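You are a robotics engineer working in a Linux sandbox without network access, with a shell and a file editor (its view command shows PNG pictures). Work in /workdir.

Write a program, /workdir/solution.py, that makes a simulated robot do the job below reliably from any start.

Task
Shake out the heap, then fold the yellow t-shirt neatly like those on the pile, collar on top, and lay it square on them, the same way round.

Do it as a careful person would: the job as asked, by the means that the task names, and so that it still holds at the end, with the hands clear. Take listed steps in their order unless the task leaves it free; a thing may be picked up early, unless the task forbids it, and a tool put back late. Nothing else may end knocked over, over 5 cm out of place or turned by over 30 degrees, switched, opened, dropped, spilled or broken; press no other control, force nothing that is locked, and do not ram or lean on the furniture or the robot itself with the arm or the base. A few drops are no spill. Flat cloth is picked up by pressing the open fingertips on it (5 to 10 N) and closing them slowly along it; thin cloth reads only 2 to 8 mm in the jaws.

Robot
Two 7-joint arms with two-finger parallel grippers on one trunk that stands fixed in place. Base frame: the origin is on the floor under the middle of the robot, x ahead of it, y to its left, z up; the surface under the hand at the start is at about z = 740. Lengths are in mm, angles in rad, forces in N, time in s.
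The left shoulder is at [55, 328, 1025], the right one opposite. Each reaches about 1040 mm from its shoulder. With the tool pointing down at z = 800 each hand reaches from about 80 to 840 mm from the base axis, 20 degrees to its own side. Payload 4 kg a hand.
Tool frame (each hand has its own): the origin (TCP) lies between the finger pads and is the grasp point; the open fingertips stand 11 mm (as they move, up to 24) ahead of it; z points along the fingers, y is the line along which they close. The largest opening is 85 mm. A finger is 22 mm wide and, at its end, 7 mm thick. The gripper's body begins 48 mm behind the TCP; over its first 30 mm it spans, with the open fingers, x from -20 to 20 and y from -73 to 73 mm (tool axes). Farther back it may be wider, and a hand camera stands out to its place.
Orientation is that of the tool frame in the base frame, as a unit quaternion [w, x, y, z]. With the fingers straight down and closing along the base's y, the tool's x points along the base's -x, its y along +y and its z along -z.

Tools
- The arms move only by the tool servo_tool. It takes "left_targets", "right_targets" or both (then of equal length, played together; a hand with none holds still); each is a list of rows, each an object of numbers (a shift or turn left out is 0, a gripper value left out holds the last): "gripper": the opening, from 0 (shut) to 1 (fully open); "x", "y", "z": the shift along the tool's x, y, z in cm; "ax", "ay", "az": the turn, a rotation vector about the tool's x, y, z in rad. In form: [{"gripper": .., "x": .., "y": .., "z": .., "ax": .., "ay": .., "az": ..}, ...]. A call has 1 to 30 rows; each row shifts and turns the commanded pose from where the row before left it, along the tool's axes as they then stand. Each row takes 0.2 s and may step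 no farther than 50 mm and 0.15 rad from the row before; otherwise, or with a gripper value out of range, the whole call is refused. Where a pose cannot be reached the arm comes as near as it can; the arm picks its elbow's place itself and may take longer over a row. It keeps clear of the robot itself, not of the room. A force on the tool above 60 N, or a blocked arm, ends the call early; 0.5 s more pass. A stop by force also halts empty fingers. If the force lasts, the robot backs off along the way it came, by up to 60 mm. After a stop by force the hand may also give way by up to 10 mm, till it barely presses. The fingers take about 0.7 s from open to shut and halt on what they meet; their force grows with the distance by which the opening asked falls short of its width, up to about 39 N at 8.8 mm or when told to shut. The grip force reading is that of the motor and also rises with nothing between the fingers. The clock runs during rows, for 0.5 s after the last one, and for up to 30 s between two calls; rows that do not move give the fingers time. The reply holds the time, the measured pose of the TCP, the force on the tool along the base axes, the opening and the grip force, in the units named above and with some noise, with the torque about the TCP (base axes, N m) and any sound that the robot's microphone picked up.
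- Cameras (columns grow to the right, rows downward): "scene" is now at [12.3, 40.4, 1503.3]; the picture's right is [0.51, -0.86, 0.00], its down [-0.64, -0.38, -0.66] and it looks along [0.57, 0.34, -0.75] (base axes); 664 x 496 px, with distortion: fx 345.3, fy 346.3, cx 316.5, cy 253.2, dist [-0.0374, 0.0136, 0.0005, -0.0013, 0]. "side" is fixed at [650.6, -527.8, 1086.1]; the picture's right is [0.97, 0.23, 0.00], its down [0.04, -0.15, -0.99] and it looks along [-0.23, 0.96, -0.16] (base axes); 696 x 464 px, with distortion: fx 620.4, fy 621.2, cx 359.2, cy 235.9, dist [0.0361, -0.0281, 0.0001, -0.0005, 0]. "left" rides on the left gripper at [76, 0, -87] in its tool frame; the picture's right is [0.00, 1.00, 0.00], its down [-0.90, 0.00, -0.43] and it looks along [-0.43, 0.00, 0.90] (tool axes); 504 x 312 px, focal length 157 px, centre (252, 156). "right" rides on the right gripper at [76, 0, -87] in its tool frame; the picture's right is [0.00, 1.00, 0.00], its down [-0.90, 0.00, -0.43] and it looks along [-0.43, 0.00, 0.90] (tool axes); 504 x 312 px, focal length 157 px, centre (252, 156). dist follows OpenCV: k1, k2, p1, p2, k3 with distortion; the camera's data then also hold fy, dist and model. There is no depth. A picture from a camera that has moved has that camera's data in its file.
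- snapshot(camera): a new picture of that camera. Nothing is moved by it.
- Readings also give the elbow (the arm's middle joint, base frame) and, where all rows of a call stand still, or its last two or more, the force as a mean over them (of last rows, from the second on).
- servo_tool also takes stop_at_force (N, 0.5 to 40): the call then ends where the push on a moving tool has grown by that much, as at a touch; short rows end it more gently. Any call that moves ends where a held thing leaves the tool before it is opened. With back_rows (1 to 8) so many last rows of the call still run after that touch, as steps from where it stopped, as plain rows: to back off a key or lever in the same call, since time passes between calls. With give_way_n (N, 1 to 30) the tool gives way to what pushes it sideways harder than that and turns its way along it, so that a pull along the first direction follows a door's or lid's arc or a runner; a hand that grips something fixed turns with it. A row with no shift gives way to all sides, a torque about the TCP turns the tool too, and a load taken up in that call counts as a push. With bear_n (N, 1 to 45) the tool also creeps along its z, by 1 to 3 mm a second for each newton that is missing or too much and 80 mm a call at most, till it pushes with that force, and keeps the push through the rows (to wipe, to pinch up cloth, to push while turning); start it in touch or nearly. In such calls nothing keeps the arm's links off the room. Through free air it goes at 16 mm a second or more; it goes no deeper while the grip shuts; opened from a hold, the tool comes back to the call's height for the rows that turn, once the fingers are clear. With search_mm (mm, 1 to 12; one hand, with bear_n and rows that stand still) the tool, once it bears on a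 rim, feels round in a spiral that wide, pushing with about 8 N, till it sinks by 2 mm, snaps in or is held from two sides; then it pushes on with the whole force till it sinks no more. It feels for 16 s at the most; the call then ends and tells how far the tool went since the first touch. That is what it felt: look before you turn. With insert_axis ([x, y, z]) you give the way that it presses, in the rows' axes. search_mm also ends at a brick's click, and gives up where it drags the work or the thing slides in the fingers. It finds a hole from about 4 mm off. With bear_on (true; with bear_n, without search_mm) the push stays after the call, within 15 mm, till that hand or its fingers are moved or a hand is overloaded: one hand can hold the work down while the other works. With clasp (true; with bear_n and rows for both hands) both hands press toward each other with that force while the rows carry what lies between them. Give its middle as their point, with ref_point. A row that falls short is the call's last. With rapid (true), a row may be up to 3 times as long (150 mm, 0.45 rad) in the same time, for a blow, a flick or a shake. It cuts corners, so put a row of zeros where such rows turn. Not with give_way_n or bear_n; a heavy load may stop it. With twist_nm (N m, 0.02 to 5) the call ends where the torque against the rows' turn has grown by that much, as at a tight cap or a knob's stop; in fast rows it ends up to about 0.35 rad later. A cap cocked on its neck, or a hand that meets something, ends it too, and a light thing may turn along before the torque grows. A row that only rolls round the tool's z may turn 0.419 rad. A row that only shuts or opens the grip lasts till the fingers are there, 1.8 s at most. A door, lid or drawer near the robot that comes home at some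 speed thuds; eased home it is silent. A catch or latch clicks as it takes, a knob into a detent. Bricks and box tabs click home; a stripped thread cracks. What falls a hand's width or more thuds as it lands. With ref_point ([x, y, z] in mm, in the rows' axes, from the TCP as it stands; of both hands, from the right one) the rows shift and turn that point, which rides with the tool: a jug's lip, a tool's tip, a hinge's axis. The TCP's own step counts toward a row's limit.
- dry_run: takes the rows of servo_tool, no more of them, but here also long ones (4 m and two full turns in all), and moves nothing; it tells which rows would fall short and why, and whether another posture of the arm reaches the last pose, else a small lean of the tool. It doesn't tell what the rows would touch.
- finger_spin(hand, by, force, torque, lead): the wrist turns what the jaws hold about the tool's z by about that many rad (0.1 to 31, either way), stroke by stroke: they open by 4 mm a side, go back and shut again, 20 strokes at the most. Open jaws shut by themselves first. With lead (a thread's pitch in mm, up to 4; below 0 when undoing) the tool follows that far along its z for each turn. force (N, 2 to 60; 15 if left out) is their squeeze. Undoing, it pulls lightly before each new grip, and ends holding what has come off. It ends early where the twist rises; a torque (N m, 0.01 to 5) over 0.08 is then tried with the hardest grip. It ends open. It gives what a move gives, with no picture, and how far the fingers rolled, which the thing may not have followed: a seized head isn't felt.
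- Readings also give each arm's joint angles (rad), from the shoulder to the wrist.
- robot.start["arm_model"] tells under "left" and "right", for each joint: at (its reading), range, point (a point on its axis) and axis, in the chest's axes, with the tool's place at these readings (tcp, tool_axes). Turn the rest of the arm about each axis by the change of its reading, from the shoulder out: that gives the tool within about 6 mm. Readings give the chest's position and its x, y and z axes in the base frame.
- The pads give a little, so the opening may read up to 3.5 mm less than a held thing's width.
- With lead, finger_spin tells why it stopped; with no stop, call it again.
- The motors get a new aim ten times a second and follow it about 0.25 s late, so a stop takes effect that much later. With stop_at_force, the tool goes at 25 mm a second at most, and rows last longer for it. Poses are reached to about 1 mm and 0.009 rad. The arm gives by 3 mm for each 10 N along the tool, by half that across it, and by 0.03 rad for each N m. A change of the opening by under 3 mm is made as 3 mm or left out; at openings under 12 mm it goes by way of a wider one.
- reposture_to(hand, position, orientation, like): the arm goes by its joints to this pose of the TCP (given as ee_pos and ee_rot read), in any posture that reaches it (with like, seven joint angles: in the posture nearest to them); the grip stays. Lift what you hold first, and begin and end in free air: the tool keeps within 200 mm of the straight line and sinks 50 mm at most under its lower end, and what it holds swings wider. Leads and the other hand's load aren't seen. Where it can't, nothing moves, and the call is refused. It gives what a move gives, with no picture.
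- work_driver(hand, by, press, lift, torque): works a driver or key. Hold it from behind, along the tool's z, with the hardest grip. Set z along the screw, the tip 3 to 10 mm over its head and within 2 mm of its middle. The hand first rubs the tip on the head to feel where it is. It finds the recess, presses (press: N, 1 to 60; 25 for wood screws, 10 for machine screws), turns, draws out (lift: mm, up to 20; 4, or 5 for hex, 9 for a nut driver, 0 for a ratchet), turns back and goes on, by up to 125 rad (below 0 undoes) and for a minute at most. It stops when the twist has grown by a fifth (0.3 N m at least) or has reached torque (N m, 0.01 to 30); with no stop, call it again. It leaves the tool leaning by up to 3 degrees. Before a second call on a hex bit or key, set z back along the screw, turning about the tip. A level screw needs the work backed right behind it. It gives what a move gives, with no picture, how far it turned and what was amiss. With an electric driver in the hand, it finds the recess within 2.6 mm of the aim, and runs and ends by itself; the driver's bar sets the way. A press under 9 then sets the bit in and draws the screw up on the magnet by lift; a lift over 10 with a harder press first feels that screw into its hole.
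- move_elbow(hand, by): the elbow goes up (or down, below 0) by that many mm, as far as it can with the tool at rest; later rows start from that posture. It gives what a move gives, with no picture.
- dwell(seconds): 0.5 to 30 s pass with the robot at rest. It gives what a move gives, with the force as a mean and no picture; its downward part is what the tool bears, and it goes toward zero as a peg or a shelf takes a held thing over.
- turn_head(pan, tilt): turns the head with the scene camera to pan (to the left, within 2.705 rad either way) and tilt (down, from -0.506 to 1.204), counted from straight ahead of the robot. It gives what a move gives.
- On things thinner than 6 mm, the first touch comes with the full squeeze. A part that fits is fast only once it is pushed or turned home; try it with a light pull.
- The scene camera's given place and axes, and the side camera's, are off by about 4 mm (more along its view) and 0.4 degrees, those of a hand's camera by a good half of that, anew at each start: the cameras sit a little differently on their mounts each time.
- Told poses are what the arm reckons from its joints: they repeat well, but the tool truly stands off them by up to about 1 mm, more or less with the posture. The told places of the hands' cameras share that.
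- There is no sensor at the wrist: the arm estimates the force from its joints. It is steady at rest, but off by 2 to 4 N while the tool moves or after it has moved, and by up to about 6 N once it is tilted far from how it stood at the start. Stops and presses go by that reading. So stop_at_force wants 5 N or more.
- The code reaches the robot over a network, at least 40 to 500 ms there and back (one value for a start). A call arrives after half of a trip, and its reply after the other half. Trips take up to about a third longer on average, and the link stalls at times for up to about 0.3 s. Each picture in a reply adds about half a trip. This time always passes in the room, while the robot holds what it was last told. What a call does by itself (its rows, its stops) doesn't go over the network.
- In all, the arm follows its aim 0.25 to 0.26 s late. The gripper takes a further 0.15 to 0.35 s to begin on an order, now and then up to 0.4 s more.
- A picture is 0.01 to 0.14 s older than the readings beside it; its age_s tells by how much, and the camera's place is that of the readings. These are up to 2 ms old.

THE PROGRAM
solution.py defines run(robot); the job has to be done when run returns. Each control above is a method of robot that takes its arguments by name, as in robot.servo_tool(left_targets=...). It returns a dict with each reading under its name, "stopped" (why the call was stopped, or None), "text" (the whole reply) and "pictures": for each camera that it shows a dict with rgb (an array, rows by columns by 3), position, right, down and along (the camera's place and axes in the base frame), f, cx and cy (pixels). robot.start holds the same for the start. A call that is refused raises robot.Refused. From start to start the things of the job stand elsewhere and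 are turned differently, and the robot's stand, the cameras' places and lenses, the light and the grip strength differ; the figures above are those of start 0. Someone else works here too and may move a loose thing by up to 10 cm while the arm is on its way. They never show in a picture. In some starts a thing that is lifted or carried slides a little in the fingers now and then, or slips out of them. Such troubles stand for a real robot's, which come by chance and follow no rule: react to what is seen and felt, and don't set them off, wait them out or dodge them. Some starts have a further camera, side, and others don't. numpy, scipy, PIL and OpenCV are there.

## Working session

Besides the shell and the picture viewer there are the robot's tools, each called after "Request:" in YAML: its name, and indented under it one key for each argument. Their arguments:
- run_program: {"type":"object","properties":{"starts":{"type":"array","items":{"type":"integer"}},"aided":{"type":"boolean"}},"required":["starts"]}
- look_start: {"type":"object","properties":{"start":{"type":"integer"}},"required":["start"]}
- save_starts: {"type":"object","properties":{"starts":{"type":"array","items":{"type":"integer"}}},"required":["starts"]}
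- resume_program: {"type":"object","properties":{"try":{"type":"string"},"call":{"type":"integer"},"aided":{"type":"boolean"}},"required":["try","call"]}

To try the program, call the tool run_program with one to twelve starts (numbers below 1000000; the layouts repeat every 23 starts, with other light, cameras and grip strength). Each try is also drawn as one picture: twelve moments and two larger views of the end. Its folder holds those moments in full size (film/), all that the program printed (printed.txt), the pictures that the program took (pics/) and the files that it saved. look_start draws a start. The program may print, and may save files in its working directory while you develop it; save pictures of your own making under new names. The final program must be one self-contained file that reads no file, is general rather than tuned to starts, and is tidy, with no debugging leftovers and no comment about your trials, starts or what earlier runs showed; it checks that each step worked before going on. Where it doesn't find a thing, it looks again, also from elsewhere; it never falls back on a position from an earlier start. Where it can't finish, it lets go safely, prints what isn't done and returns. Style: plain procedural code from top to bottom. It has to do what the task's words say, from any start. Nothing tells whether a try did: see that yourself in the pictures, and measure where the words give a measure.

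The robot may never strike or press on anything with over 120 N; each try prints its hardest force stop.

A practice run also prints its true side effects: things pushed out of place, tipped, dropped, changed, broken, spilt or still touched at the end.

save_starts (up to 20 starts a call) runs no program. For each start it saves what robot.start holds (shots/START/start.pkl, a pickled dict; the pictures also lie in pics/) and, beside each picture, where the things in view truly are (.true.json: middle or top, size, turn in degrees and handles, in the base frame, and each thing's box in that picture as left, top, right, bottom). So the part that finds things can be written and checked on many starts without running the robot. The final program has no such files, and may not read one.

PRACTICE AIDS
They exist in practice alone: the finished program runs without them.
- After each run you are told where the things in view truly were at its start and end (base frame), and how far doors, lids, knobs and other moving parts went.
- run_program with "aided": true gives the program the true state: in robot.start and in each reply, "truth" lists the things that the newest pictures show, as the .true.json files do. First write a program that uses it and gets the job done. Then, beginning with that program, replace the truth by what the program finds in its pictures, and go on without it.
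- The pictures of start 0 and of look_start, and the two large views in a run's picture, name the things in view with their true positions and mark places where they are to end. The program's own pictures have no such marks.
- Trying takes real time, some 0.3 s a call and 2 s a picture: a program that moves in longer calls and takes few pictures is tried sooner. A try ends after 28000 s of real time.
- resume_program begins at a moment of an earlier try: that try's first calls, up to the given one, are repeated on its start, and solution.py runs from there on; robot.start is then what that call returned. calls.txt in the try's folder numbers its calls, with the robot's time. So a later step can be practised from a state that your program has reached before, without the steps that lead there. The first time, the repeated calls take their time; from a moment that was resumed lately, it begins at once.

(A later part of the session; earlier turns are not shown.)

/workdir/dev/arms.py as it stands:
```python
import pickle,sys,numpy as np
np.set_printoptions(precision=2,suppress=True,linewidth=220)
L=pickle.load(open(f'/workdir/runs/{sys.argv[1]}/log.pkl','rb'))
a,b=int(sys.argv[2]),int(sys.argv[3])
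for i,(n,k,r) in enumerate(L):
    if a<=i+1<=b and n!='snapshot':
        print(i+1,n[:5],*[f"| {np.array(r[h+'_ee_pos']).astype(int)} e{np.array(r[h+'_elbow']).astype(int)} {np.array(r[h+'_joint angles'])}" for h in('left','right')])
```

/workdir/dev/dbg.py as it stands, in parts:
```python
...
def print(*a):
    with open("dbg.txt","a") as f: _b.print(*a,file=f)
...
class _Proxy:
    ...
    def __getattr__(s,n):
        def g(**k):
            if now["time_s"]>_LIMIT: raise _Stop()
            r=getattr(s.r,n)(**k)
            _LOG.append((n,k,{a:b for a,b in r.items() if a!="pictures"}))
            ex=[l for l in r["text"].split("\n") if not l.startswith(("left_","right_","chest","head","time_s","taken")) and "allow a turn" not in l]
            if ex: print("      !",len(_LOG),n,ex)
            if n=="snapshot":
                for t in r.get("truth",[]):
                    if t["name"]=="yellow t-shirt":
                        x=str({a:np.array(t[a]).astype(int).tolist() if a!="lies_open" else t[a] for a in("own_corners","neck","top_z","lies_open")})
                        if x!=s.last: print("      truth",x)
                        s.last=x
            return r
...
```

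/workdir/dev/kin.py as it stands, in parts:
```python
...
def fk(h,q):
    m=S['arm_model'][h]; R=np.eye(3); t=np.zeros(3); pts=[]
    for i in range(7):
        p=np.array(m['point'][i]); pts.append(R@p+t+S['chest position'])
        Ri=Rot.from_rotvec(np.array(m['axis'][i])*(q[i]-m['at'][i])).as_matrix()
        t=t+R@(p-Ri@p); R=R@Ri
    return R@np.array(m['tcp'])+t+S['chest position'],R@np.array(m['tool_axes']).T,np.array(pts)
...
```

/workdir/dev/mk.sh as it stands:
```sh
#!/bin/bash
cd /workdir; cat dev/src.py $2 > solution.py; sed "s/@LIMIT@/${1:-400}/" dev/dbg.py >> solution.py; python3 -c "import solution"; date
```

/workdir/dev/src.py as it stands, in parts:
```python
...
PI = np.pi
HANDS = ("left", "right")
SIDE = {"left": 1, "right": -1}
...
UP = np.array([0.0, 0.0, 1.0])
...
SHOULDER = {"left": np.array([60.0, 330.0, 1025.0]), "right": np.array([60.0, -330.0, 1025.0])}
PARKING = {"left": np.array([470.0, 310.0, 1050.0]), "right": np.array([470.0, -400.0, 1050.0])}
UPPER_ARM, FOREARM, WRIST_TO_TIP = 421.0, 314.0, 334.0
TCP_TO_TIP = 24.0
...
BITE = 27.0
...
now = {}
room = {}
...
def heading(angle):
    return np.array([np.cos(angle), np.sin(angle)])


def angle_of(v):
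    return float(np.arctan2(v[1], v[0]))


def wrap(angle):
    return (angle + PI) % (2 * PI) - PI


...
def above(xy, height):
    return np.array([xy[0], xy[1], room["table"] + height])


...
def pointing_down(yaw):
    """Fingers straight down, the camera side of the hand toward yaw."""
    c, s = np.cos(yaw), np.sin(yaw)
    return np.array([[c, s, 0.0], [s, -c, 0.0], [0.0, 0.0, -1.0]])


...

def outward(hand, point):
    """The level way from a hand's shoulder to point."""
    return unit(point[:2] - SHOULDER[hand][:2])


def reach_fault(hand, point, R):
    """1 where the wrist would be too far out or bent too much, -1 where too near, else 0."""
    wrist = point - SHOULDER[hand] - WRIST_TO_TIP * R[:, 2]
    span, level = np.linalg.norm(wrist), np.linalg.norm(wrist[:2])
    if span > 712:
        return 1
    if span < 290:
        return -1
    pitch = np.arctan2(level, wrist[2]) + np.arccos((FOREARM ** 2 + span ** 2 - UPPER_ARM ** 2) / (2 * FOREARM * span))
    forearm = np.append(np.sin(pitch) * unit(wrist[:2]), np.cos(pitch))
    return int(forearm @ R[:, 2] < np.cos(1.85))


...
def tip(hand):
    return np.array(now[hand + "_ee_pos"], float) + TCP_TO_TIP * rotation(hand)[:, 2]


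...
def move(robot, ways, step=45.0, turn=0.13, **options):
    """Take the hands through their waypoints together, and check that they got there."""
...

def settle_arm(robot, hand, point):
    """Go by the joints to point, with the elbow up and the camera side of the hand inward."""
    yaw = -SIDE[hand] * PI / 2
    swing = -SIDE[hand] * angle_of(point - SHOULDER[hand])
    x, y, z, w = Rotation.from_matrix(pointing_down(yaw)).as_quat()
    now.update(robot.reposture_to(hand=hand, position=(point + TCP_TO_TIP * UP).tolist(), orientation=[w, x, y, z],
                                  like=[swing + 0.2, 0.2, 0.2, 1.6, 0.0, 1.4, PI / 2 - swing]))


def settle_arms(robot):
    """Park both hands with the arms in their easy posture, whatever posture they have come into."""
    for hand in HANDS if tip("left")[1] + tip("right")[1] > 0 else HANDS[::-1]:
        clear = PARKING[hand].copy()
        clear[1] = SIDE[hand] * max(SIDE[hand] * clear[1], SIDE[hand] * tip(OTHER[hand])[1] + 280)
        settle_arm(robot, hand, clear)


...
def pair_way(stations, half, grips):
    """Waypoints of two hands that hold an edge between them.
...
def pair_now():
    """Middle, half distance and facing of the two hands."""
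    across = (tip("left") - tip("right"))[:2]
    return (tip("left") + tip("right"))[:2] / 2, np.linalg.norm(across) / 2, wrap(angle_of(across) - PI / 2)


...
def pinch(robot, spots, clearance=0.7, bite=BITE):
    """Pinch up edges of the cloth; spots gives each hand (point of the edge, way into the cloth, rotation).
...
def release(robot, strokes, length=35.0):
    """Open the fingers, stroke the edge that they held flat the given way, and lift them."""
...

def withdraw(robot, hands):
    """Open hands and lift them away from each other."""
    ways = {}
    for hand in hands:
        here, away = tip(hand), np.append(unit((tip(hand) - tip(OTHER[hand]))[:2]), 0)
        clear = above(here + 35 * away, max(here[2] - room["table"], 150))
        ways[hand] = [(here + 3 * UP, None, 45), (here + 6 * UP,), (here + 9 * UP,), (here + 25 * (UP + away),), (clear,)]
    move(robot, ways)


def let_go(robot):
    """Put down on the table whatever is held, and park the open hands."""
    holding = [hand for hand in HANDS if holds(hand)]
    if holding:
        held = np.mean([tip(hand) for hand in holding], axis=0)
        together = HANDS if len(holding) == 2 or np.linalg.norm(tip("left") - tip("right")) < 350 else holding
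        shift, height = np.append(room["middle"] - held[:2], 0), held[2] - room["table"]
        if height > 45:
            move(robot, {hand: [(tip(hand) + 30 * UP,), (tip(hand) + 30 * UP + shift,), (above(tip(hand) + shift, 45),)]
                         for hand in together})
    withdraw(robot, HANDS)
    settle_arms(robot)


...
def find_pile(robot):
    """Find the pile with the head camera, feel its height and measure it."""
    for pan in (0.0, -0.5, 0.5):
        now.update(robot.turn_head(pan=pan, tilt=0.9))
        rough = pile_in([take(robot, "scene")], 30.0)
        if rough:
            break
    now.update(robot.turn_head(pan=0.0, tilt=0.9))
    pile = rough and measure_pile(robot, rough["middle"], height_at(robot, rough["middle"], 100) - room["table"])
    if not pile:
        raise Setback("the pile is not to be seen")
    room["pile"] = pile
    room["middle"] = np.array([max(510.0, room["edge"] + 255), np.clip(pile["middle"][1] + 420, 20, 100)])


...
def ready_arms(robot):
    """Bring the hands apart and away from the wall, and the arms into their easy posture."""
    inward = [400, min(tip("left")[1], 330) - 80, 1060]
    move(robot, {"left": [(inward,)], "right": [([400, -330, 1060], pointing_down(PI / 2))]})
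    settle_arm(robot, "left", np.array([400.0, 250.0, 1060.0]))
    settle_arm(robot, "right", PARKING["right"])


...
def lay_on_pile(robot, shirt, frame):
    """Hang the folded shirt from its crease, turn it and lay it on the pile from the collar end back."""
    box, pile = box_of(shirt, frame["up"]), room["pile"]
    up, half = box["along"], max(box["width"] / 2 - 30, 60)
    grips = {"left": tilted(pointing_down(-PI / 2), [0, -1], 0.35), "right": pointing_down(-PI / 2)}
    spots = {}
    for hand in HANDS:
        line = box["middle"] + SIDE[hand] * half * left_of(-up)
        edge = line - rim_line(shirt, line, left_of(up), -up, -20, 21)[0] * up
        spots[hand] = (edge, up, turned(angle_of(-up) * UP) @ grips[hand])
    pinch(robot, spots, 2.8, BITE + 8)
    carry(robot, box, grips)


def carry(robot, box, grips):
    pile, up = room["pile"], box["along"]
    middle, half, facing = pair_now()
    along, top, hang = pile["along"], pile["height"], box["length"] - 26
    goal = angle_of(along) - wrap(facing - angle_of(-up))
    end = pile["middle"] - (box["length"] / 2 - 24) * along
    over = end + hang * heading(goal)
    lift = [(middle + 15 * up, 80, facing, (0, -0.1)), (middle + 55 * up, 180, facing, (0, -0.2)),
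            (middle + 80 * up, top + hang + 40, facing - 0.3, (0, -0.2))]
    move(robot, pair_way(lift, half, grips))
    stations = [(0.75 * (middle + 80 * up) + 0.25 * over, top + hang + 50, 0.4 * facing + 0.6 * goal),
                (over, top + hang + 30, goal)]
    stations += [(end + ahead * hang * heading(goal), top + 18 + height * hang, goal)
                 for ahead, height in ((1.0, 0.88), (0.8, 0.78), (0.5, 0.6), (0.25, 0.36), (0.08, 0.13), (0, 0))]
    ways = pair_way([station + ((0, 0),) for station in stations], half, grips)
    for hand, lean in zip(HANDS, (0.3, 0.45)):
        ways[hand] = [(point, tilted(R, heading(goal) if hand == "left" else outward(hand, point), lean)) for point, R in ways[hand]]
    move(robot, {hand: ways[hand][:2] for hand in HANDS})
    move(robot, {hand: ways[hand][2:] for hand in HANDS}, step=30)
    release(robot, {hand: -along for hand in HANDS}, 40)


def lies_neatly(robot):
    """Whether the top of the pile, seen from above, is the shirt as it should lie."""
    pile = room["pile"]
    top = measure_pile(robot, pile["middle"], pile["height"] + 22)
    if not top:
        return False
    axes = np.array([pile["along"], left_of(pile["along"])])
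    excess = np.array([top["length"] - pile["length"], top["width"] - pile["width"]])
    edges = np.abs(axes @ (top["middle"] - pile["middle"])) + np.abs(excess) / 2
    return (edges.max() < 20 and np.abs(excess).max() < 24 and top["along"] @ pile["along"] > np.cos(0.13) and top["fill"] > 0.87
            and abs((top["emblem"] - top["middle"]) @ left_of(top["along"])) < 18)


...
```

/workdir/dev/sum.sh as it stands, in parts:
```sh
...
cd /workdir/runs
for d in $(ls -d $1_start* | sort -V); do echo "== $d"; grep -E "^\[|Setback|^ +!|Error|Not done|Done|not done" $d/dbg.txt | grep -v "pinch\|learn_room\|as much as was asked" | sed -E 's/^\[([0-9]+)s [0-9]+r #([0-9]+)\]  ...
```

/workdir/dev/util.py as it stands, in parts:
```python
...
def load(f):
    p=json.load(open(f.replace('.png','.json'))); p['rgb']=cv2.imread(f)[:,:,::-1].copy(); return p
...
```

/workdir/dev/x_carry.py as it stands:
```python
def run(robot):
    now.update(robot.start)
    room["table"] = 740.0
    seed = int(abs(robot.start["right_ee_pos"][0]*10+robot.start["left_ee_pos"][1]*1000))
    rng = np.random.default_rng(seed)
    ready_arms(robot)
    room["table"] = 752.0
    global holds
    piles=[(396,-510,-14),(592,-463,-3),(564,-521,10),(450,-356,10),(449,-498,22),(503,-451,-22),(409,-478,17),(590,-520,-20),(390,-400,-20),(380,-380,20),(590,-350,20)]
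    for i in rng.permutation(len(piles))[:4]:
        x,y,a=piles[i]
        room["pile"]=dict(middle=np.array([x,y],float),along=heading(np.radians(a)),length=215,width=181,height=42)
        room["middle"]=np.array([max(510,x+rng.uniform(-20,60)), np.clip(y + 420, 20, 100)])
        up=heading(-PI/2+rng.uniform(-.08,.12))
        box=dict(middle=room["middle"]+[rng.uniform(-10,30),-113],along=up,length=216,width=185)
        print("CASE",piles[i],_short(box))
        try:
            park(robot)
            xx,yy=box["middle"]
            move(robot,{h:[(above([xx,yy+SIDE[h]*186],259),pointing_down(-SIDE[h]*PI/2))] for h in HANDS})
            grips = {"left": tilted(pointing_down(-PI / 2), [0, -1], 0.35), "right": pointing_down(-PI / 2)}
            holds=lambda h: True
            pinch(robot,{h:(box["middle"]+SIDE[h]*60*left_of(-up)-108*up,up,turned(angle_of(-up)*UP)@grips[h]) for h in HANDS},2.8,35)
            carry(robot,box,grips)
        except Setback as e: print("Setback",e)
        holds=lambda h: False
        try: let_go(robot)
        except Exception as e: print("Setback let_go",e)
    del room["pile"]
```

```bash
cd /workdir/dev; cat > col.py <<'E'
from kin import *
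import glob,sys
np.set_printoptions(precision=2,suppress=True,linewidth=220)
def parts(h,q):
    p,R,pts=fk(h,q)
    sh,el,wr=pts[1],pts[3],pts[5]
    z=R[:,2]
    L=lambda a,b:np.linspace(a,b,25)
    return dict(upper=L(sh,el),fore=L(el,wr),wrist=L(wr,p-150*z),palm=L(p-150*z,p-70*z),cam=L(p+R@[76,0,-87],p+R@[76,0,-120]),fing=L(p-70*z,p+20*z))
def dists(ql,qr):
    A,B=parts('left',ql),parts('right',qr); D={}
    for a in A:
        for b in B:
            d=np.linalg.norm(A[a][:,None]-B[b],axis=2); i,j=np.unravel_index(d.argmin(),d.shape); D[a,b]=(d.min(),i,j)
    return D
RAD=dict(upper=50,fore=48,wrist=45,palm=45,cam=30,fing=20)
if __name__=='__main__':
  for d in sorted(glob.glob(f'/workdir/runs/{sys.argv[1]}*')):
    L=pickle.load(open(d+'/log.pkl','rb'))
    for i,(n,k,r) in enumerate(L):
        if 'would meet' in r['text'] and not 'would meet' in L[i-1][2]['text']:
            D=dists(r['left_joint angles'],r['right_joint angles'])
            o=sorted(D,key=lambda k:D[k][0]-RAD[k[0]]-RAD[k[1]])[:4]
            print(d[-3:],i+1,np.array(r['left_ee_pos']).astype(int),np.array(r['right_ee_pos']).astype(int),' '.join(f"{a}{D[a,b][1]}-{b}{D[a,b][2]}:{D[a,b][0]:.0f}" for a,b in o))
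E
python3 col.py 014; python3 col.py 013; python3 arms.py 014_start0 5 9
```

```text
rt0 8 [469 -56 925] [596 -74 954] cam0-palm20:87 fore24-fore8:113 wrist0-fore8:113 cam24-wrist24:104
rt0 16 [537 -25 836] [665 -37 855] cam0-palm18:86 fore24-fore8:113 wrist0-fore8:113 cam20-wrist24:101
rt0 24 [509 -32 840] [637 -28 857] fore23-fore7:104 cam0-palm18:85 wrist0-fore8:104 cam19-wrist24:100
rt2 8 [461 -52 893] [589 -50 921] cam0-palm22:88 fore24-fore8:110 wrist0-fore8:110 cam24-wrist24:107
rt2 14 [454 -14 903] [583  -5 921] cam0-palm18:88 fore24-fore8:110 wrist0-fore8:110 cam20-wrist24:104
rt2 20 [561 -29 837] [688 -31 856] cam0-palm18:83 cam21-wrist24:98 fore24-fore10:128 wrist0-fore10:128
rt2 28 [501 -35 836] [630 -28 855] fore23-fore7:108 cam0-palm19:88 wrist0-fore8:108 fore17-upper24:116
rt4 8 [455 -61 936] [582 -73 955] cam0-palm18:87 fore24-fore8:114 wrist0-fore8:114 cam19-wrist24:102
rt4 16 [436 -43 936] [563 -51 956] cam0-palm17:86 fore24-fore8:115 wrist0-fore8:115 cam18-wrist24:101
rt6 8 [594 -20 798] [720 -28 824] cam0-palm18:75 fore24-fore11:107 cam24-wrist24:87 wrist0-fore11:107
rt6 16 [447  -7 891] [576 -11 922] cam0-palm21:88 fore24-fore8:122 wrist0-fore8:122 cam24-wrist24:107
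rt6 24 [443 -59 924] [572 -69 955] cam0-palm21:87 fore24-fore8:118 wrist0-fore8:118 cam24-wrist24:105
rt6 32 [575 -22 827] [700 -37 856] cam0-palm19:80 fore24-fore9:108 wrist0-fore9:108 cam24-wrist24:95
rt9 8 [453 -64 946] [580 -73 953] cam0-palm14:84 fore24-fore8:106 wrist0-fore8:106 cam12-wrist24:95
rt9 14 [454 -59 926] [583 -71 955] cam0-palm21:88 fore24-fore8:114 wrist0-fore8:114 cam24-wrist24:106
rt9 22 [431 -65 938] [560 -68 955] cam0-palm17:86 fore24-fore8:112 wrist0-fore8:112 cam17-wrist24:100
rt9 30 [458 -37 915] [587 -35 921] fore24-fore8:105 wrist0-fore8:105 cam0-palm15:87 cam12-wrist24:99
rt0 76 [ 498 -157  985] [ 623 -165 1005] cam0-palm20:91 fore24-fore7:115 wrist0-fore7:115 cam20-wrist24:110
rt1 76 [ 469 -174 1008] [ 600 -185 1033] fore24-fore6:113 wrist0-fore6:113 cam0-palm21:95 cam21-wrist24:115
t17 120 [ 474 -177 1009] [ 605 -190 1034] fore24-fore7:114 cam0-palm21:95 wrist0-fore7:114 cam21-wrist24:115
rt3 79 [ 465 -176 1009] [ 598 -189 1033] fore24-fore6:116 cam0-palm21:98 wrist0-fore6:116 cam21-wrist24:118
rt5 79 [ 312 -414  806] [ 262 -538  812] fore24-upper0:106 wrist0-upper0:106 cam0-palm24:122 cam0-fing7:120
rt9 76 [ 464 -109 1020] [ 600 -112 1034] fore24-fore6:119 cam0-palm18:99 wrist0-fore6:119 cam13-wrist24:115
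5 servo | [ 535   94 1036] e[ 249  224 1385] [ 0.54  0.54  0.14  1.16 -0.07  1.44  1.17] | [ 534 -279 1034] e[ 228 -303 1410] [ 0.18  0.41  0.13  1.37 -0.05  1.36  1.51]
6 servo | [471   9 777] e[ 195   69 1325] [ 1.11  0.76  0.48  1.89 -0.34  0.29 -0.43] | [600   3 774] e[ 339  -92 1231] [ 0.72  1.05  0.4   1.06 -0.39  1.09 -0.38]
7 servo | [471 -16 792] e[ 173   54 1323] [ 1.2   0.78  0.56  1.83 -0.37  0.38 -0.45] | [599 -23 790] e[ 336 -106 1251] [ 0.7   1.    0.4   1.14 -0.38  1.08 -0.34]
8 servo | [469 -56 925] e[ 195  187 1397] [ 0.84  0.49  0.02  1.71  0.22  0.58 -0.95] | [596 -74 954] e[ 302 -118 1296] [ 0.74  0.86  0.53  0.9  -0.21  1.52 -0.4 ]
9 servo | [434 -50 925] e[ 173  193 1406] [ 0.91  0.43  0.05  1.81  0.25  0.55 -1.03] | [630 -78 955] e[ 335 -124 1268] [ 0.66  0.95  0.52  0.71 -0.23  1.62 -0.39]
```

```bash
cd /workdir/dev; cat > ed.py <<'E'
class Ed:
    def __init__(s,f='/workdir/dev/src.py'): s.f=f; s.s=open(f).read()
    def rep(s,a,b):
        assert s.s.count(a)==1,(s.s.count(a),a)
        s.s=s.s.replace(a,b)
    def swap(s,first,nxt,new):
        a=s.s.index(first); b=s.s.index(nxt,a+1) if nxt else len(s.s)
        s.s=s.s[:a]+new+s.s[b:]
    def save(s): open(s.f,'w').write(s.s)
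E
python3 - <<'E'
from ed import *
e=Ed()
e.swap('def carry','def lies_neatly','''def carry(robot, box, grips):
    """Lift the folded shirt by its crease, turn it and lay it on the pile from the collar end back.

    The hands tilt differently, which keeps the wrists apart.
    """
    pile, up = room["pile"], box["along"]
    middle, half, facing = pair_now()
    top, hang = pile["height"], box["length"] - 26
    goal = angle_of(pile["along"]) - wrap(facing - angle_of(-up))
    ahead = heading(goal)
    lifted, end = middle + 70 * up, pile["middle"] - (box["length"] / 2 - 24) * pile["along"]
    over = end + hang * ahead
    lift = [(middle + 15 * up, 70, facing), (middle + 50 * up, 170, facing), (lifted, top + hang + 30, facing - 0.3)]
    turn = [(0.8 * lifted + 0.2 * over, top + hang + 50, 0.35 * facing + 0.65 * goal)]
    lay = [(end + out * hang * ahead, top + 18 + height * hang, goal)
           for out, height in ((1.0, 1.08), (1.0, 0.88), (0.8, 0.78), (0.5, 0.6), (0.25, 0.36), (0.08, 0.13), (0, 0))]
    for stations, tilts, step in ((lift, ((0, -0.35), (0, 0.25)), 40), (turn, ((0, -0.25), (0.15, 0.15)), 40),
                                  (lay, (0.3 * ahead, 0.45 * outward("right", end)), 30)):
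        move(robot, {hand: pair_way([station + (tilt,) for station in stations], half, grips)[hand]
                     for hand, tilt in zip(HANDS, tilts)}, step=step)
    release(robot, {hand: -ahead for hand in HANDS}, 40)


''')
e.swap('def withdraw','def let_go','''def withdraw(robot):
    """Open the hands and lift them away, each toward its own side."""
    ways = {}
    for hand in HANDS:
        here = tip(hand)
        away = np.array([0.0, SIDE[hand] * (here[1] < 330), 0.0])
        clear = above(here + 45 * away, max(here[2] - room["table"] + 40, 150))
        ways[hand] = [(here + away, None, 45), (here + 2 * (UP + away),), (here + 5 * (UP + away),),
                      (here + 25 * (UP + away),), (clear,)]
    move(robot, ways)


''')
e.s=e.s.replace('withdraw(robot, HANDS)','withdraw(robot)')
e.rep('np.clip(pile["middle"][1] + 420, 20, 100)','np.clip(pile["middle"][1] + 420, 50, 100)')
e.save()
E
sed -i 's/420, 20, 100/420, 50, 100/; s/\[:4\]/[:6]/' x_carry.py; ./mk.sh 500 dev/x_carry.py
```

```text
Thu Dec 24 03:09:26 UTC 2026
```

Request:
run_program:
  starts: [0,2,4,6]
  aided: true

```text
start 0: the program ran to its end; ended at 246 s after 67 calls; force stops 0; side effects: none; picture: runs/015_start0/film.png
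truly, at the start (base frame, mm): yellow t-shirt middle [628.0, 331.0, 772.0], its own corners (two of the hem, then the upper outer ends) [[628.0, 410.0, 741.0], [632.0, 337.0, 741.0], [527.0, 286.0, 741.0], [708.0, 382.0, 741.0]], the middle of its top edge [601.0, 248.0, 745.0], 20% lying open
truly, at the end (base frame, mm): yellow t-shirt middle [628.0, 331.0, 772.0], its own corners (two of the hem, then the upper outer ends) [[628.0, 410.0, 741.0], [632.0, 337.0, 741.0], [527.0, 286.0, 741.0], [708.0, 382.0, 741.0]], the middle of its top edge [601.0, 248.0, 745.0], 20% lying open; folded yellow t-shirt middle [501.0, -443.0, 771.0], turned -91.0 degrees; folded yellow t-shirt middle [511.0, -441.0, 750.0], turned -94.0 degrees

start 2: the program ran to its end; ended at 129 s after 31 calls; force stops 0; side effects: none; picture: runs/015_start2/film.png
truly, at the start (base frame, mm): yellow t-shirt middle [691.0, 346.0, 772.0], its own corners (two of the hem, then the upper outer ends) [[685.0, 425.0, 741.0], [695.0, 353.0, 741.0], [594.0, 294.0, 741.0], [767.0, 403.0, 741.0]], the middle of its top edge [671.0, 262.0, 745.0], 20% lying open
truly, at the end (base frame, mm): yellow t-shirt middle [691.0, 346.0, 772.0], its own corners (two of the hem, then the upper outer ends) [[685.0, 425.0, 741.0], [695.0, 353.0, 741.0], [594.0, 294.0, 741.0], [767.0, 403.0, 741.0]], the middle of its top edge [671.0, 262.0, 745.0], 20% lying open; folded yellow t-shirt middle [592.0, -463.0, 771.0], turned -96.0 degrees; folded yellow t-shirt middle [602.0, -465.0, 750.0], turned -98.0 degrees
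solution.py:116: RuntimeWarning: invalid value encountered in arccos
  bad, good = 0.0, np.arccos(R[:, 2] @ straight) if fault > 0 else -1.0
  r = _umath_linalg.det(a, signature=signature)

start 4: the program ran to its end; ended at 267 s after 67 calls; force stops 0; side effects: none; picture: runs/015_start4/film.png
truly, at the start (base frame, mm): yellow t-shirt middle [671.0, 347.0, 772.0], its own corners (two of the hem, then the upper outer ends) [[670.0, 426.0, 741.0], [675.0, 353.0, 741.0], [571.0, 301.0, 741.0], [750.0, 398.0, 741.0]], the middle of its top edge [645.0, 264.0, 745.0], 21% lying open
truly, at the end (base frame, mm): yellow t-shirt middle [671.0, 347.0, 772.0], its own corners (two of the hem, then the upper outer ends) [[670.0, 426.0, 741.0], [675.0, 353.0, 741.0], [571.0, 301.0, 741.0], [750.0, 398.0, 741.0]], the middle of its top edge [645.0, 264.0, 745.0], 21% lying open; folded yellow t-shirt middle [458.0, -464.0, 771.0], turned -71.0 degrees; folded yellow t-shirt middle [467.0, -454.0, 750.0], turned -74.0 degrees

start 6: the program ran to its end; ended at 264 s after 69 calls; force stops 0; side effects: none; picture: runs/015_start6/film.png
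truly, at the start (base frame, mm): yellow t-shirt middle [676.0, 380.0, 772.0], its own corners (two of the hem, then the upper outer ends) [[683.0, 459.0, 741.0], [680.0, 386.0, 741.0], [571.0, 346.0, 741.0], [760.0, 422.0, 741.0]], the middle of its top edge [641.0, 300.0, 745.0], 21% lying open
truly, at the end (base frame, mm): yellow t-shirt middle [676.0, 380.0, 772.0], its own corners (two of the hem, then the upper outer ends) [[683.0, 459.0, 741.0], [680.0, 386.0, 741.0], [571.0, 346.0, 741.0], [760.0, 422.0, 741.0]], the middle of its top edge [641.0, 300.0, 745.0], 21% lying open; folded yellow t-shirt middle [503.0, -451.0, 771.0], turned -115.0 degrees; folded yellow t-shirt middle [512.0, -447.0, 750.0], turned -118.0 degrees
```

```bash
cd /workdir/runs; cat 015*/dbg.txt | grep -E "CASE|Setback|^ +!|max elb" | sed -E 's/out of reach, approached as far as the arm can//; s/, length.*//; s/^room.*max elb/max elb/' | cut -c1-200; cd ../dev; python3 col.py 015
```

```text
CASE (409, -478, 17) {middle:[535.1 -63. ], along:<-93.2>
      ! 11 servo_tool ['left hand : row 5 (row 5: the arm would meet the other arm; short by 18.0 mm and 0.0 rad)', 'the right upper arm leant on something, up to 12 N']
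Setback the left hand fell short of its goal
      ! 12 servo_tool ['left hand : row 5 (row 5: the arm would meet the other arm; short by 5.0 mm and 0.0 rad)', 'the left wrist leant on something, up to 16 N']
Setback let_go the left hand fell short of its goal
CASE (590, -520, -20) {middle:[600.5 -63. ], along:<-94.2>
CASE (564, -521, 10) {middle:[580.4 -63. ], along:<-87.3>
CASE (450, -356, 10) {middle:[510.9 -49. ], along:<-86.6>
CASE (380, -380, 20) {middle:[529.5 -63. ], along:<-87.7>
      ! 53 servo_tool ["left hand : row 5 (row 5: the arm would meet the robot's body; short by 17.0 mm and 0.0 rad)"]
Setback the left hand fell short of its goal
CASE (592, -463, -3) {middle:[580.2 -63. ], along:<-88.9>
max elbow y 320.9 real 127
CASE (503, -451, -22) {middle:[532.7 -63. ], along:<-84.4>
CASE (450, -356, 10) {middle:[527.2 -49. ], along:<-84.2>
CASE (590, -520, -20) {middle:[630.3 -63. ], along:<-89.2>
room {table:752.00, pile:{middle:[ 590. -520.], along:<-20.0>
CASE (409, -478, 17) {middle:[522.2 -63. ], along:<-92.4>
      ! 11 servo_tool ['left hand : row 5 (row 5: the arm would meet the other arm; short by 19.0 mm and 0.017 rad)', 'the right upper arm leant on something, up to 9 N']
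Setback the left hand fell short of its goal
      ! 12 servo_tool ['left hand : row 5 (row 5: the arm would meet the other arm; short by 4.0 mm and 0.0 rad)', 'stops so far: 1', 'stopped in row 6 (left hand): the arm was blocked (arm near the o
Setback let_go stopped in row 6 (left hand): the arm was blocked (arm near the other arm); the commanded pose is now the measured one
CASE (380, -380, 20) {middle:[504.1 -63. ], along:<-90.8>
      ! 13 servo_tool ['stops so far: 1']
      ! 14 servo_tool ['stops so far: 1']
      ! 15 servo_tool ['stops so far: 1']
      ! 16 servo_tool ['stops so far: 1']
      ! 17 servo_tool ['stops so far: 1']
      ! 18 servo_tool ['stops so far: 1']
      ! 19 servo_tool ['stops so far: 1']
      ! 20 servo_tool ["left hand : row 5 (row 5: the arm would meet the robot's body; short by 20.0 mm and 0.0 rad)", 'stops so far: 1']
Setback the left hand fell short of its goal
      ! 21 servo_tool ['stops so far: 1']
      ! 22 reposture_to ['stops so far: 1']
      ! 23 reposture_to ['stops so far: 1']
CASE (590, -350, 20) {middle:[641.9 -43. ], along:<-90.6>
      ! 24 servo_tool ['stops so far: 1']
      ! 25 servo_tool ['stops so far: 1']
      ! 26 servo_tool ['stops so far: 1']
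      ! 27 servo_tool ['stops so far: 1']
      ! 28 servo_tool ['stops so far: 1']
      ! 29 servo_tool ['stops so far: 1']
      ! 30 servo_tool ['stops so far: 1']
      ! 31 servo_tool ['stops so far: 1']
      ! 32 servo_tool ['stops so far: 1']
      ! 33 reposture_to ['stops so far: 1']
      ! 34 reposture_to ['stops so far: 1']
CASE (450, -356, 10) {middle:[529.2 -49. ], along:<-92.6>
      ! 35 servo_tool ['stops so far: 1']
      ! 36 servo_tool ['stops so far: 1']
      ! 37 servo_tool ['stops so far: 1']
      ! 38 servo_tool ['stops so far: 1']
      ! 39 servo_tool ['stops so far: 1']
      ! 40 servo_tool ['stops so far: 1']
      ! 41 servo_tool ['stops so far: 1']
      ! 42 servo_tool ['stops so far: 1']
      ! 43 servo_tool ['stops so far: 1']
      ! 44 reposture_to ['stops so far: 1']
      ! 45 reposture_to ['stops so far: 1']
CASE (396, -510, -14) {middle:[521.2 -63. ], along:<-90.3>
      ! 46 servo_tool ['stops so far: 1']
      ! 47 servo_tool ['stops so far: 1']
      ! 48 servo_tool ['stops so far: 1']
      ! 49 servo_tool ['stops so far: 1']
      ! 50 servo_tool ['stops so far: 1']
      ! 51 servo_tool ['stops so far: 1']
      ! 52 servo_tool ['stops so far: 1']
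      ! 53 servo_tool ['stops so far: 1']
      ! 54 servo_tool ['stops so far: 1']
      ! 55 reposture_to ['stops so far: 1']
      ! 56 reposture_to ['stops so far: 1']
CASE (590, -520, -20) {middle:[607.7 -63. ], along:<-89.6>
      ! 57 servo_tool ['stops so far: 1']
      ! 58 servo_tool ['stops so far: 1']
      ! 59 servo_tool ['stops so far: 1']
      ! 60 servo_tool ['stops so far: 1']
      ! 61 servo_tool ['stops so far: 1']
      ! 62 servo_tool ['stops so far: 1']
      ! 63 servo_tool ['stops so far: 1']
      ! 64 servo_tool ['stops so far: 1']
      ! 65 servo_tool ['stops so far: 1']
      ! 66 reposture_to ['stops so far: 1']
      ! 67 reposture_to ['stops so far: 1']
max elbow y 323.2 real 136
CASE (592, -463, -3) {middle:[661.6 -63. ], along:<-90.9>
CASE (450, -356, 10) {middle:[518.2 -49. ], along:<-86.8>
CASE (396, -510, -14) {middle:[511.6 -63. ], along:<-89.3>
CASE (590, -520, -20) {middle:[638.7 -63. ], along:<-93.8>
CASE (380, -380, 20) {middle:[513.5 -63. ], along:<-94.3>
      ! 55 servo_tool ['left hand : row 5 (row 5: the arm would meet the other arm; short by 14.0 mm and 0.0 rad)']
Setback the left hand fell short of its goal
CASE (590, -350, 20) {middle:[585. -43.], along:<-88.6>
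max elbow y 320.9 real 135
rt0 11 [ 279 -449  844] [ 302 -568  840] fore22-upper7:76 cam0-palm8:59 wrist0-upper7:81 cam11-wrist24:63
rt0 53 [ 246 -354  837] [ 282 -481  843] fore24-upper6:72 wrist0-upper6:72 cam0-palm16:93 cam10-wrist24:107
rt4 11 [ 278 -449  842] [ 304 -568  838] fore22-upper7:76 wrist0-upper7:80 cam0-palm8:61 cam10-wrist24:65
rt4 20 [ 253 -354  835] [ 281 -479  842] fore24-upper6:84 wrist0-upper6:84 cam0-palm17:92 cam11-wrist24:107
rt6 55 [ 246 -355  838] [ 281 -480  843] fore24-upper6:72 wrist0-upper6:72 cam0-palm16:93 cam9-wrist24:106
```

```bash
cd /workdir/dev; python3 - <<'E'
from ed import *
e=Ed()
e.rep('np.arccos(R[:, 2] @ straight)','np.arccos(min(R[:, 2] @ straight, 1.0))')
e.rep('''    for stations, tilts, step in ((lift, ((0, -0.35), (0, 0.25)), 40), (turn, ((0, -0.25), (0.15, 0.15)), 40),
                                  (lay, (0.3 * ahead, 0.45 * outward("right", end)), 30)):''','''    forward = np.clip((end[0] - 360) / WRIST_TO_TIP, -0.15, 0.4)
    for stations, tilts, step in ((lift, ((0, -0.35), (0, 0.25)), 40), (turn, ((0, -0.25), (0.1, 0.15)), 40),
                                  (lay, ((forward, 0), (forward, 0)), 30)):''')
e.swap('def outward','def reach_fault','')
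e.save()
d=Ed('dbg.py'); d.rep('"time_s","taken"','"time_s","taken","stops so far"'); d.save()
E
sed -i 's/piles=\[.*/piles=[(396,-510,-14),(450,-356,10),(449,-498,22),(409,-478,17),(390,-400,-20),(380,-380,20),(600,-530,-20)]/; s/rng.permutation(len(piles))\[:6\]/rng.permutation(len(piles))/' x_carry.py; ./mk.sh 500 dev/x_carry.py
```

```text
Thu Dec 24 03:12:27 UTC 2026
```

Request:
run_program:
  starts: [2]
  aided: true

```text
start 2: the program ran to its end; ended at 305 s after 75 calls; force stops 0; side effects: none; picture: runs/016_start2/film.png
truly, at the start (base frame, mm): yellow t-shirt middle [691.0, 346.0, 772.0], its own corners (two of the hem, then the upper outer ends) [[685.0, 425.0, 741.0], [695.0, 353.0, 741.0], [594.0, 294.0, 741.0], [767.0, 403.0, 741.0]], the middle of its top edge [671.0, 262.0, 745.0], 20% lying open
truly, at the end (base frame, mm): yellow t-shirt middle [691.0, 346.0, 772.0], its own corners (two of the hem, then the upper outer ends) [[685.0, 425.0, 741.0], [695.0, 353.0, 741.0], [594.0, 294.0, 741.0], [767.0, 403.0, 741.0]], the middle of its top edge [671.0, 262.0, 745.0], 20% lying open; folded yellow t-shirt middle [592.0, -463.0, 771.0], turned -96.0 degrees; folded yellow t-shirt middle [602.0, -465.0, 750.0], turned -98.0 degrees
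```

```bash
cd /workdir/runs; cat 016*/dbg.txt | grep -E "CASE|Setback|^ +!|max elb|Error" | sed -E 's/out of reach, approached as far as the arm can//; s/^room.*max elb/max elb/; s/, length.*//' | cut -c1-200; cd ../dev; python3 col.py 016; cat > colmin.py <<'E'
from col import *
for d in sorted(glob.glob(f'/workdir/runs/{sys.argv[1]}*')):
    L=pickle.load(open(d+'/log.pkl','rb')); out=[]
    for i,(n,k,r) in enumerate(L):
        if n!='servo_tool': continue
        D=dists(r['left_joint angles'],r['right_joint angles'])
        a,b=min([k for k in D if 'cam' not in k and 'fing' not in k],key=lambda k:D[k][0])
        if D[a,b][0]<float(sys.argv[2]): out.append(f"{i+1}:{a}-{b}:{D[a,b][0]:.0f}")
    print(d[-7:],*out)
E
python3 colmin.py 016 170
```

```text
CASE (409, -478, 17) {middle:[514.4 -63. ], along:<-89.4>
CASE (380, -380, 20) {middle:[523.2 -63. ], along:<-85.3>
CASE (396, -510, -14) {middle:[526.1 -63. ], along:<-90.8>
CASE (390, -400, -20) {middle:[522.4 -63. ], along:<-86.8>
CASE (600, -530, -20) {middle:[621.9 -63. ], along:<-87.3>
      ! 50 servo_tool ['left hand : row 13 (row 13: the arm would meet the other arm; short by 10.0 mm and 0.07 rad)']
Setback the left hand fell short of its goal
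CASE (450, -356, 10) {middle:[518.6 -49. ], along:<-91.2>
CASE (449, -498, 22) {middle:[532.9 -63. ], along:<-87.3>
max elbow y 320.0 real 325
rt2 50 [552  36 856] [676  39 846] cam0-palm8:75 cam4-wrist24:80 fore24-fore10:117 wrist0-fore10:117
_start2 6:fore-fore:145 7:fore-fore:143 10:fore-upper:153 11:fore-upper:125 12:wrist-upper:134 17:palm-palm:152 18:fore-fore:151 21:palm-palm:151 22:palm-palm:152 28:fore-fore:142 29:fore-fore:142 32:palm-palm:159 33:palm-palm:160 39:fore-fore:138 40:fore-fore:138 43:palm-palm:151 44:palm-palm:151 50:fore-fore:117 51:palm-palm:169 56:fore-fore:143 57:fore-fore:145 60:palm-palm:151 61:palm-palm:152 67:fore-fore:133 68:fore-fore:135 71:fore-upper:142 72:fore-upper:106 73:fore-upper:115
```

```bash
cd /workdir/dev; python3 arms.py 016_start2 64 75; python3 - <<'E'
from ed import *
e=Ed()
e.swap('def settle_arm(','def settle_arms','''def settle_arm(robot, hand, point, yaw=None, elbow=None):
    """Go by the joints to point, the camera side of the hand toward yaw and the elbow swung inward by elbow."""
    yaw = -SIDE[hand] * PI / 2 if yaw is None else yaw
    elbow = EASY_ELBOW[hand] if elbow is None else elbow
    swing = -SIDE[hand] * angle_of(point - SHOULDER[hand])
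    posture = [swing + 0.6 * elbow, 0.45, elbow, 1.4, -0.45 * elbow, 1.4, -SIDE[hand] * yaw - swing + 0.4 * elbow]
    x, y, z, w = Rotation.from_matrix(pointing_down(yaw)).as_quat()
    now.update(robot.reposture_to(hand=hand, position=(point + TCP_TO_TIP * UP).tolist(), orientation=[w, x, y, z], like=posture))


''')
e.rep('UPPER_ARM, FOREARM, WRIST','EASY_ELBOW = {"left": 0.3, "right": -0.3}\nUPPER_ARM, FOREARM, WRIST')
e.rep('''    pinch(robot, spots, 2.8, BITE + 8)
''','''    settle_arm(robot, "right", above(box["middle"] + [20, -130], 220), 0.0, -0.9)
    pinch(robot, spots, 2.8, BITE + 8)
''')
e.save()
x=Ed('x_carry.py'); x.rep('            holds=lambda h: True\n','            holds=lambda h: True\n            settle_arm(robot, "right", above(box["middle"] + [20, -130], 220), 0.0, -0.9)\n'); x.rep('rng.permutation(len(piles))','range(len(piles))[int(robot.start["left_ee_pos"][1]==342.3)::2]'); x.save()
E
./mk.sh 500 dev/x_carry.py
```

```text
64 repos | [ 470  310 1074] e[ 160  313 1433] [ 0.23  0.24  0.24  1.49 -0.06  1.41  1.58] | [ 470 -554 1074] e[ 209 -384 1415] [-0.32  0.38  0.29  1.3  -0.1   1.48  2.16]
65 servo | [ 469  309 1074] e[ 159  313 1432] [ 0.23  0.24  0.24  1.5  -0.06  1.41  1.58] | [ 469 -401 1073] e[ 162 -338 1433] [-0.04  0.24  0.18  1.49 -0.04  1.41  1.79]
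66 servo | [ 531  123 1035] e[ 241  236 1391] [ 0.5   0.5   0.16  1.22 -0.08  1.42  1.23] | [ 532 -248 1034] e[ 228 -298 1409] [ 0.22  0.42  0.08  1.36 -0.04  1.36  1.44]
67 servo | [460  33 776] e[ 183   66 1327] [ 1.16  0.76  0.53  1.96 -0.34  0.27 -0.52] | [587  40 775] e[ 332  -77 1223] [ 0.76  1.07  0.38  1.01 -0.37  1.12 -0.36]
68 servo | [461   7 793] e[ 165   57 1328] [ 1.22  0.76  0.58  1.88 -0.33  0.37 -0.58] | [589  12 790] e[ 331  -93 1242] [ 0.73  1.02  0.37  1.07 -0.36  1.11 -0.32]
69 servo | [ 466  -33 1034] e[ 129  252 1433] [ 0.9   0.24  0.3   1.78 -0.36  0.62 -0.19] | [ 590  -80 1038] e[ 282 -218 1364] [ 0.49  0.63  0.36  1.06 -0.46  1.45 -0.4 ]
70 servo | [ 486  -87 1054] e[ 171  232 1419] [ 0.76  0.36  0.14  1.54 -0.4   0.78  0.3 ] | [ 576 -183 1058] e[ 232 -237 1398] [ 0.53  0.47  0.55  1.27 -0.39  1.36 -0.73]
71 servo | [ 347 -464  831] e[ 178  -50 1161] [ 1.28  1.24  0.2   0.5  -0.15  0.95 -0.02] | [ 392 -584  837] e[ 285 -390 1373] [-0.24  0.58  0.62  1.94 -0.52  0.76 -0.02]
72 servo | [ 304 -479  916] e[ 143  -42 1202] [ 1.36  1.13  0.26  0.5  -0.18  1.01 -0.07] | [ 351 -601  922] e[ 219 -373 1412] [-0.23  0.39  0.73  1.9  -0.35  0.95 -0.06]
73 servo | [ 303 -434  956] e[ 132   -3 1271] [ 1.37  0.94  0.25  0.79 -0.17  0.91 -0.02] | [ 351 -647  962] e[ 220 -390 1409] [-0.32  0.41  0.74  1.72 -0.33  1.11 -0.02]
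74 repos | [ 304 -434  956] e[ 133   -3 1271] [ 1.37  0.94  0.25  0.79 -0.17  0.92 -0.02] | [ 470 -725 1074] e[ 246 -507 1357] [-0.73  0.66  0.08  0.83 -0.05  1.66  2.37]
75 repos | [ 469  309 1074] e[ 157  310 1434] [ 0.26  0.23  0.28  1.5  -0.06  1.41  1.59] | [ 470 -725 1074] e[ 246 -507 1357] [-0.73  0.66  0.08  0.83 -0.05  1.66  2.37]
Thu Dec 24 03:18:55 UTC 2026
```

Request:
run_program:
  starts: [0,2]
  aided: true

```text
start 0: the program ran to its end; ended at 153 s after 39 calls; force stops 0; side effects: none; picture: runs/017_start0/film.png
truly, at the start (base frame, mm): yellow t-shirt middle [628.0, 331.0, 772.0], its own corners (two of the hem, then the upper outer ends) [[628.0, 410.0, 741.0], [632.0, 337.0, 741.0], [527.0, 286.0, 741.0], [708.0, 382.0, 741.0]], the middle of its top edge [601.0, 248.0, 745.0], 20% lying open
truly, at the end (base frame, mm): yellow t-shirt middle [628.0, 331.0, 772.0], its own corners (two of the hem, then the upper outer ends) [[628.0, 410.0, 741.0], [632.0, 337.0, 741.0], [527.0, 286.0, 741.0], [708.0, 382.0, 741.0]], the middle of its top edge [601.0, 248.0, 745.0], 20% lying open; folded yellow t-shirt middle [501.0, -443.0, 771.0], turned -91.0 degrees; folded yellow t-shirt middle [511.0, -441.0, 750.0], turned -94.0 degrees

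start 2: the program ran to its end; ended at 229 s after 51 calls; force stops 0; side effects: none; picture: runs/017_start2/film.png
truly, at the start (base frame, mm): yellow t-shirt middle [691.0, 346.0, 772.0], its own corners (two of the hem, then the upper outer ends) [[685.0, 425.0, 741.0], [695.0, 353.0, 741.0], [594.0, 294.0, 741.0], [767.0, 403.0, 741.0]], the middle of its top edge [671.0, 262.0, 745.0], 20% lying open
truly, at the end (base frame, mm): yellow t-shirt middle [691.0, 346.0, 772.0], its own corners (two of the hem, then the upper outer ends) [[685.0, 425.0, 741.0], [695.0, 353.0, 741.0], [594.0, 294.0, 741.0], [767.0, 403.0, 741.0]], the middle of its top edge [671.0, 262.0, 745.0], 20% lying open; folded yellow t-shirt middle [592.0, -463.0, 771.0], turned -96.0 degrees; folded yellow t-shirt middle [602.0, -465.0, 750.0], turned -98.0 degrees
```

```bash
cd /workdir/runs; cat 017*/dbg.txt | grep -E "CASE|Setback|^ +!|max elb|Error" | sed -E 's/out of reach, approached as far as the arm can//; s/^room.*max elb/max elb/; s/, length.*//' | cut -c1-200; cd ../dev; python3 col.py 017; python3 colmin.py 017 150; python3 arms.py 017_start0 2 15
```

```text
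CASE (450, -356, 10) {middle:[539.4 -49. ], along:<-89.5>
CASE (409, -478, 17) {middle:[515.3 -63. ], along:<-94.5>
CASE (380, -380, 20) {middle:[535.1 -63. ], along:<-93.2>
max elbow y 326.9 real 170
CASE (396, -510, -14) {middle:[525.1 -63. ], along:<-92.1>
CASE (449, -498, 22) {middle:[518. -63.], along:<-92.0>
CASE (390, -400, -20) {middle:[532.5 -63. ], along:<-83.3>
CASE (600, -530, -20) {middle:[629.7 -63. ], along:<-84.4>
max elbow y 331.0 real 241
_start0 31:palm-palm:150
_start2 43:fore-fore:135 44:fore-fore:135
2 repos | [ 400  249 1084] e[ 100  326 1444] [ 0.2   0.09 -0.03  1.64 -0.    1.41  1.34] | [ 400 -330 1083] e[  89 -325 1445] [ 0.36  0.07  0.4   1.67 -0.03  1.41  1.61]
3 repos | [ 400  249 1083] e[ 100  326 1444] [ 0.2   0.09 -0.03  1.64 -0.    1.41  1.34] | [ 470 -400 1074] e[ 161 -379 1429] [-0.4   0.27 -0.31  1.46  0.08  1.42  1.67]
4 servo | [ 469  310 1074] e[ 160  326 1434] [ 0.08  0.24  0.04  1.49 -0.    1.41  1.53] | [ 470 -399 1074] e[ 161 -379 1429] [-0.4   0.27 -0.31  1.46  0.08  1.42  1.66]
5 servo | [ 538  137 1036] e[ 254  263 1392] [ 0.36  0.51 -0.04  1.21  0.02  1.42  1.17] | [ 539 -236 1036] e[ 246 -340 1402] [-0.03  0.46 -0.36  1.32  0.17  1.38  1.24]
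6 repos | [ 538  137 1036] e[ 254  263 1392] [ 0.36  0.51 -0.04  1.21  0.02  1.42  1.17] | [ 559 -179  996] e[ 311 -363 1360] [-0.1   0.65 -0.74  1.26  0.43  1.39 -0.61]
7 servo | [469  50 776] e[ 212   94 1338] [ 1.02  0.72  0.4   1.98 -0.12  0.21 -0.64] | [601  50 775] e[ 417 -182 1190] [ 0.41  1.18 -0.6   0.88  0.58  1.22 -0.89]
8 servo | [471  23 793] e[ 195   86 1341] [ 1.09  0.71  0.44  1.91 -0.13  0.32 -0.67] | [598  24 790] e[ 415 -204 1212] [ 0.36  1.12 -0.59  0.97  0.58  1.19 -0.87]
9 servo | [ 474  -19 1034] e[ 142  275 1434] [ 0.64  0.24  0.03  1.78 -0.28  0.61 -0.19] | [ 596  -68 1037] e[ 347 -336 1331] [ 0.01  0.76 -0.79  0.98  0.31  1.43 -0.92]
10 servo | [ 500  -45 1053] e[ 192  277 1421] [ 0.41  0.35 -0.17  1.58 -0.37  0.78  0.52] | [ 577 -155 1057] e[ 274 -358 1386] [-0.1   0.55 -0.64  1.2   0.22  1.33 -1.38]
11 servo | [ 353 -303  835] e[ 224   47 1290] [ 1.06  0.89 -0.08  1.23 -0.04  0.68  0.33] | [ 377 -428  835] e[ 196 -438 1407] [-0.64  0.43 -0.42  2.19  0.32  0.55 -1.42]
12 servo | [ 308 -310  921] e[ 186   68 1329] [ 1.14  0.76 -0.06  1.19 -0.02  0.84  0.24] | [ 333 -435  920] e[  97 -382 1441] [-0.86  0.16 -0.53  2.17  0.1   0.81 -1.13]
13 servo | [ 308 -265  960] e[ 179  111 1364] [ 1.09  0.63 -0.08  1.31 -0.03  0.85  0.27] | [ 333 -481  960] e[  84 -374 1443] [-0.96  0.13 -0.48  2.04  0.05  0.96 -0.95]
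14 repos | [ 308 -265  960] e[ 179  110 1364] [ 1.09  0.63 -0.08  1.31 -0.03  0.85  0.27] | [ 469 -553 1073] e[ 179 -435 1414] [-0.69  0.39 -0.28  1.29  0.11  1.47  1.98]
15 repos | [ 469  310 1074] e[ 160  297 1431] [ 0.36  0.25  0.42  1.5  -0.1   1.42  1.63] | [ 469 -553 1074] e[ 179 -435 1414] [-0.69  0.39 -0.28  1.29  0.11  1.47  1.98]
```

```bash
cd /workdir/dev; sed -i 's/np.array(\[400.0, 250.0, 1060.0\])/np.array([440.0, 240.0, 1050.0])/' src.py; ./mk.sh 320
```

```text
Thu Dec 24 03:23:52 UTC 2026
```

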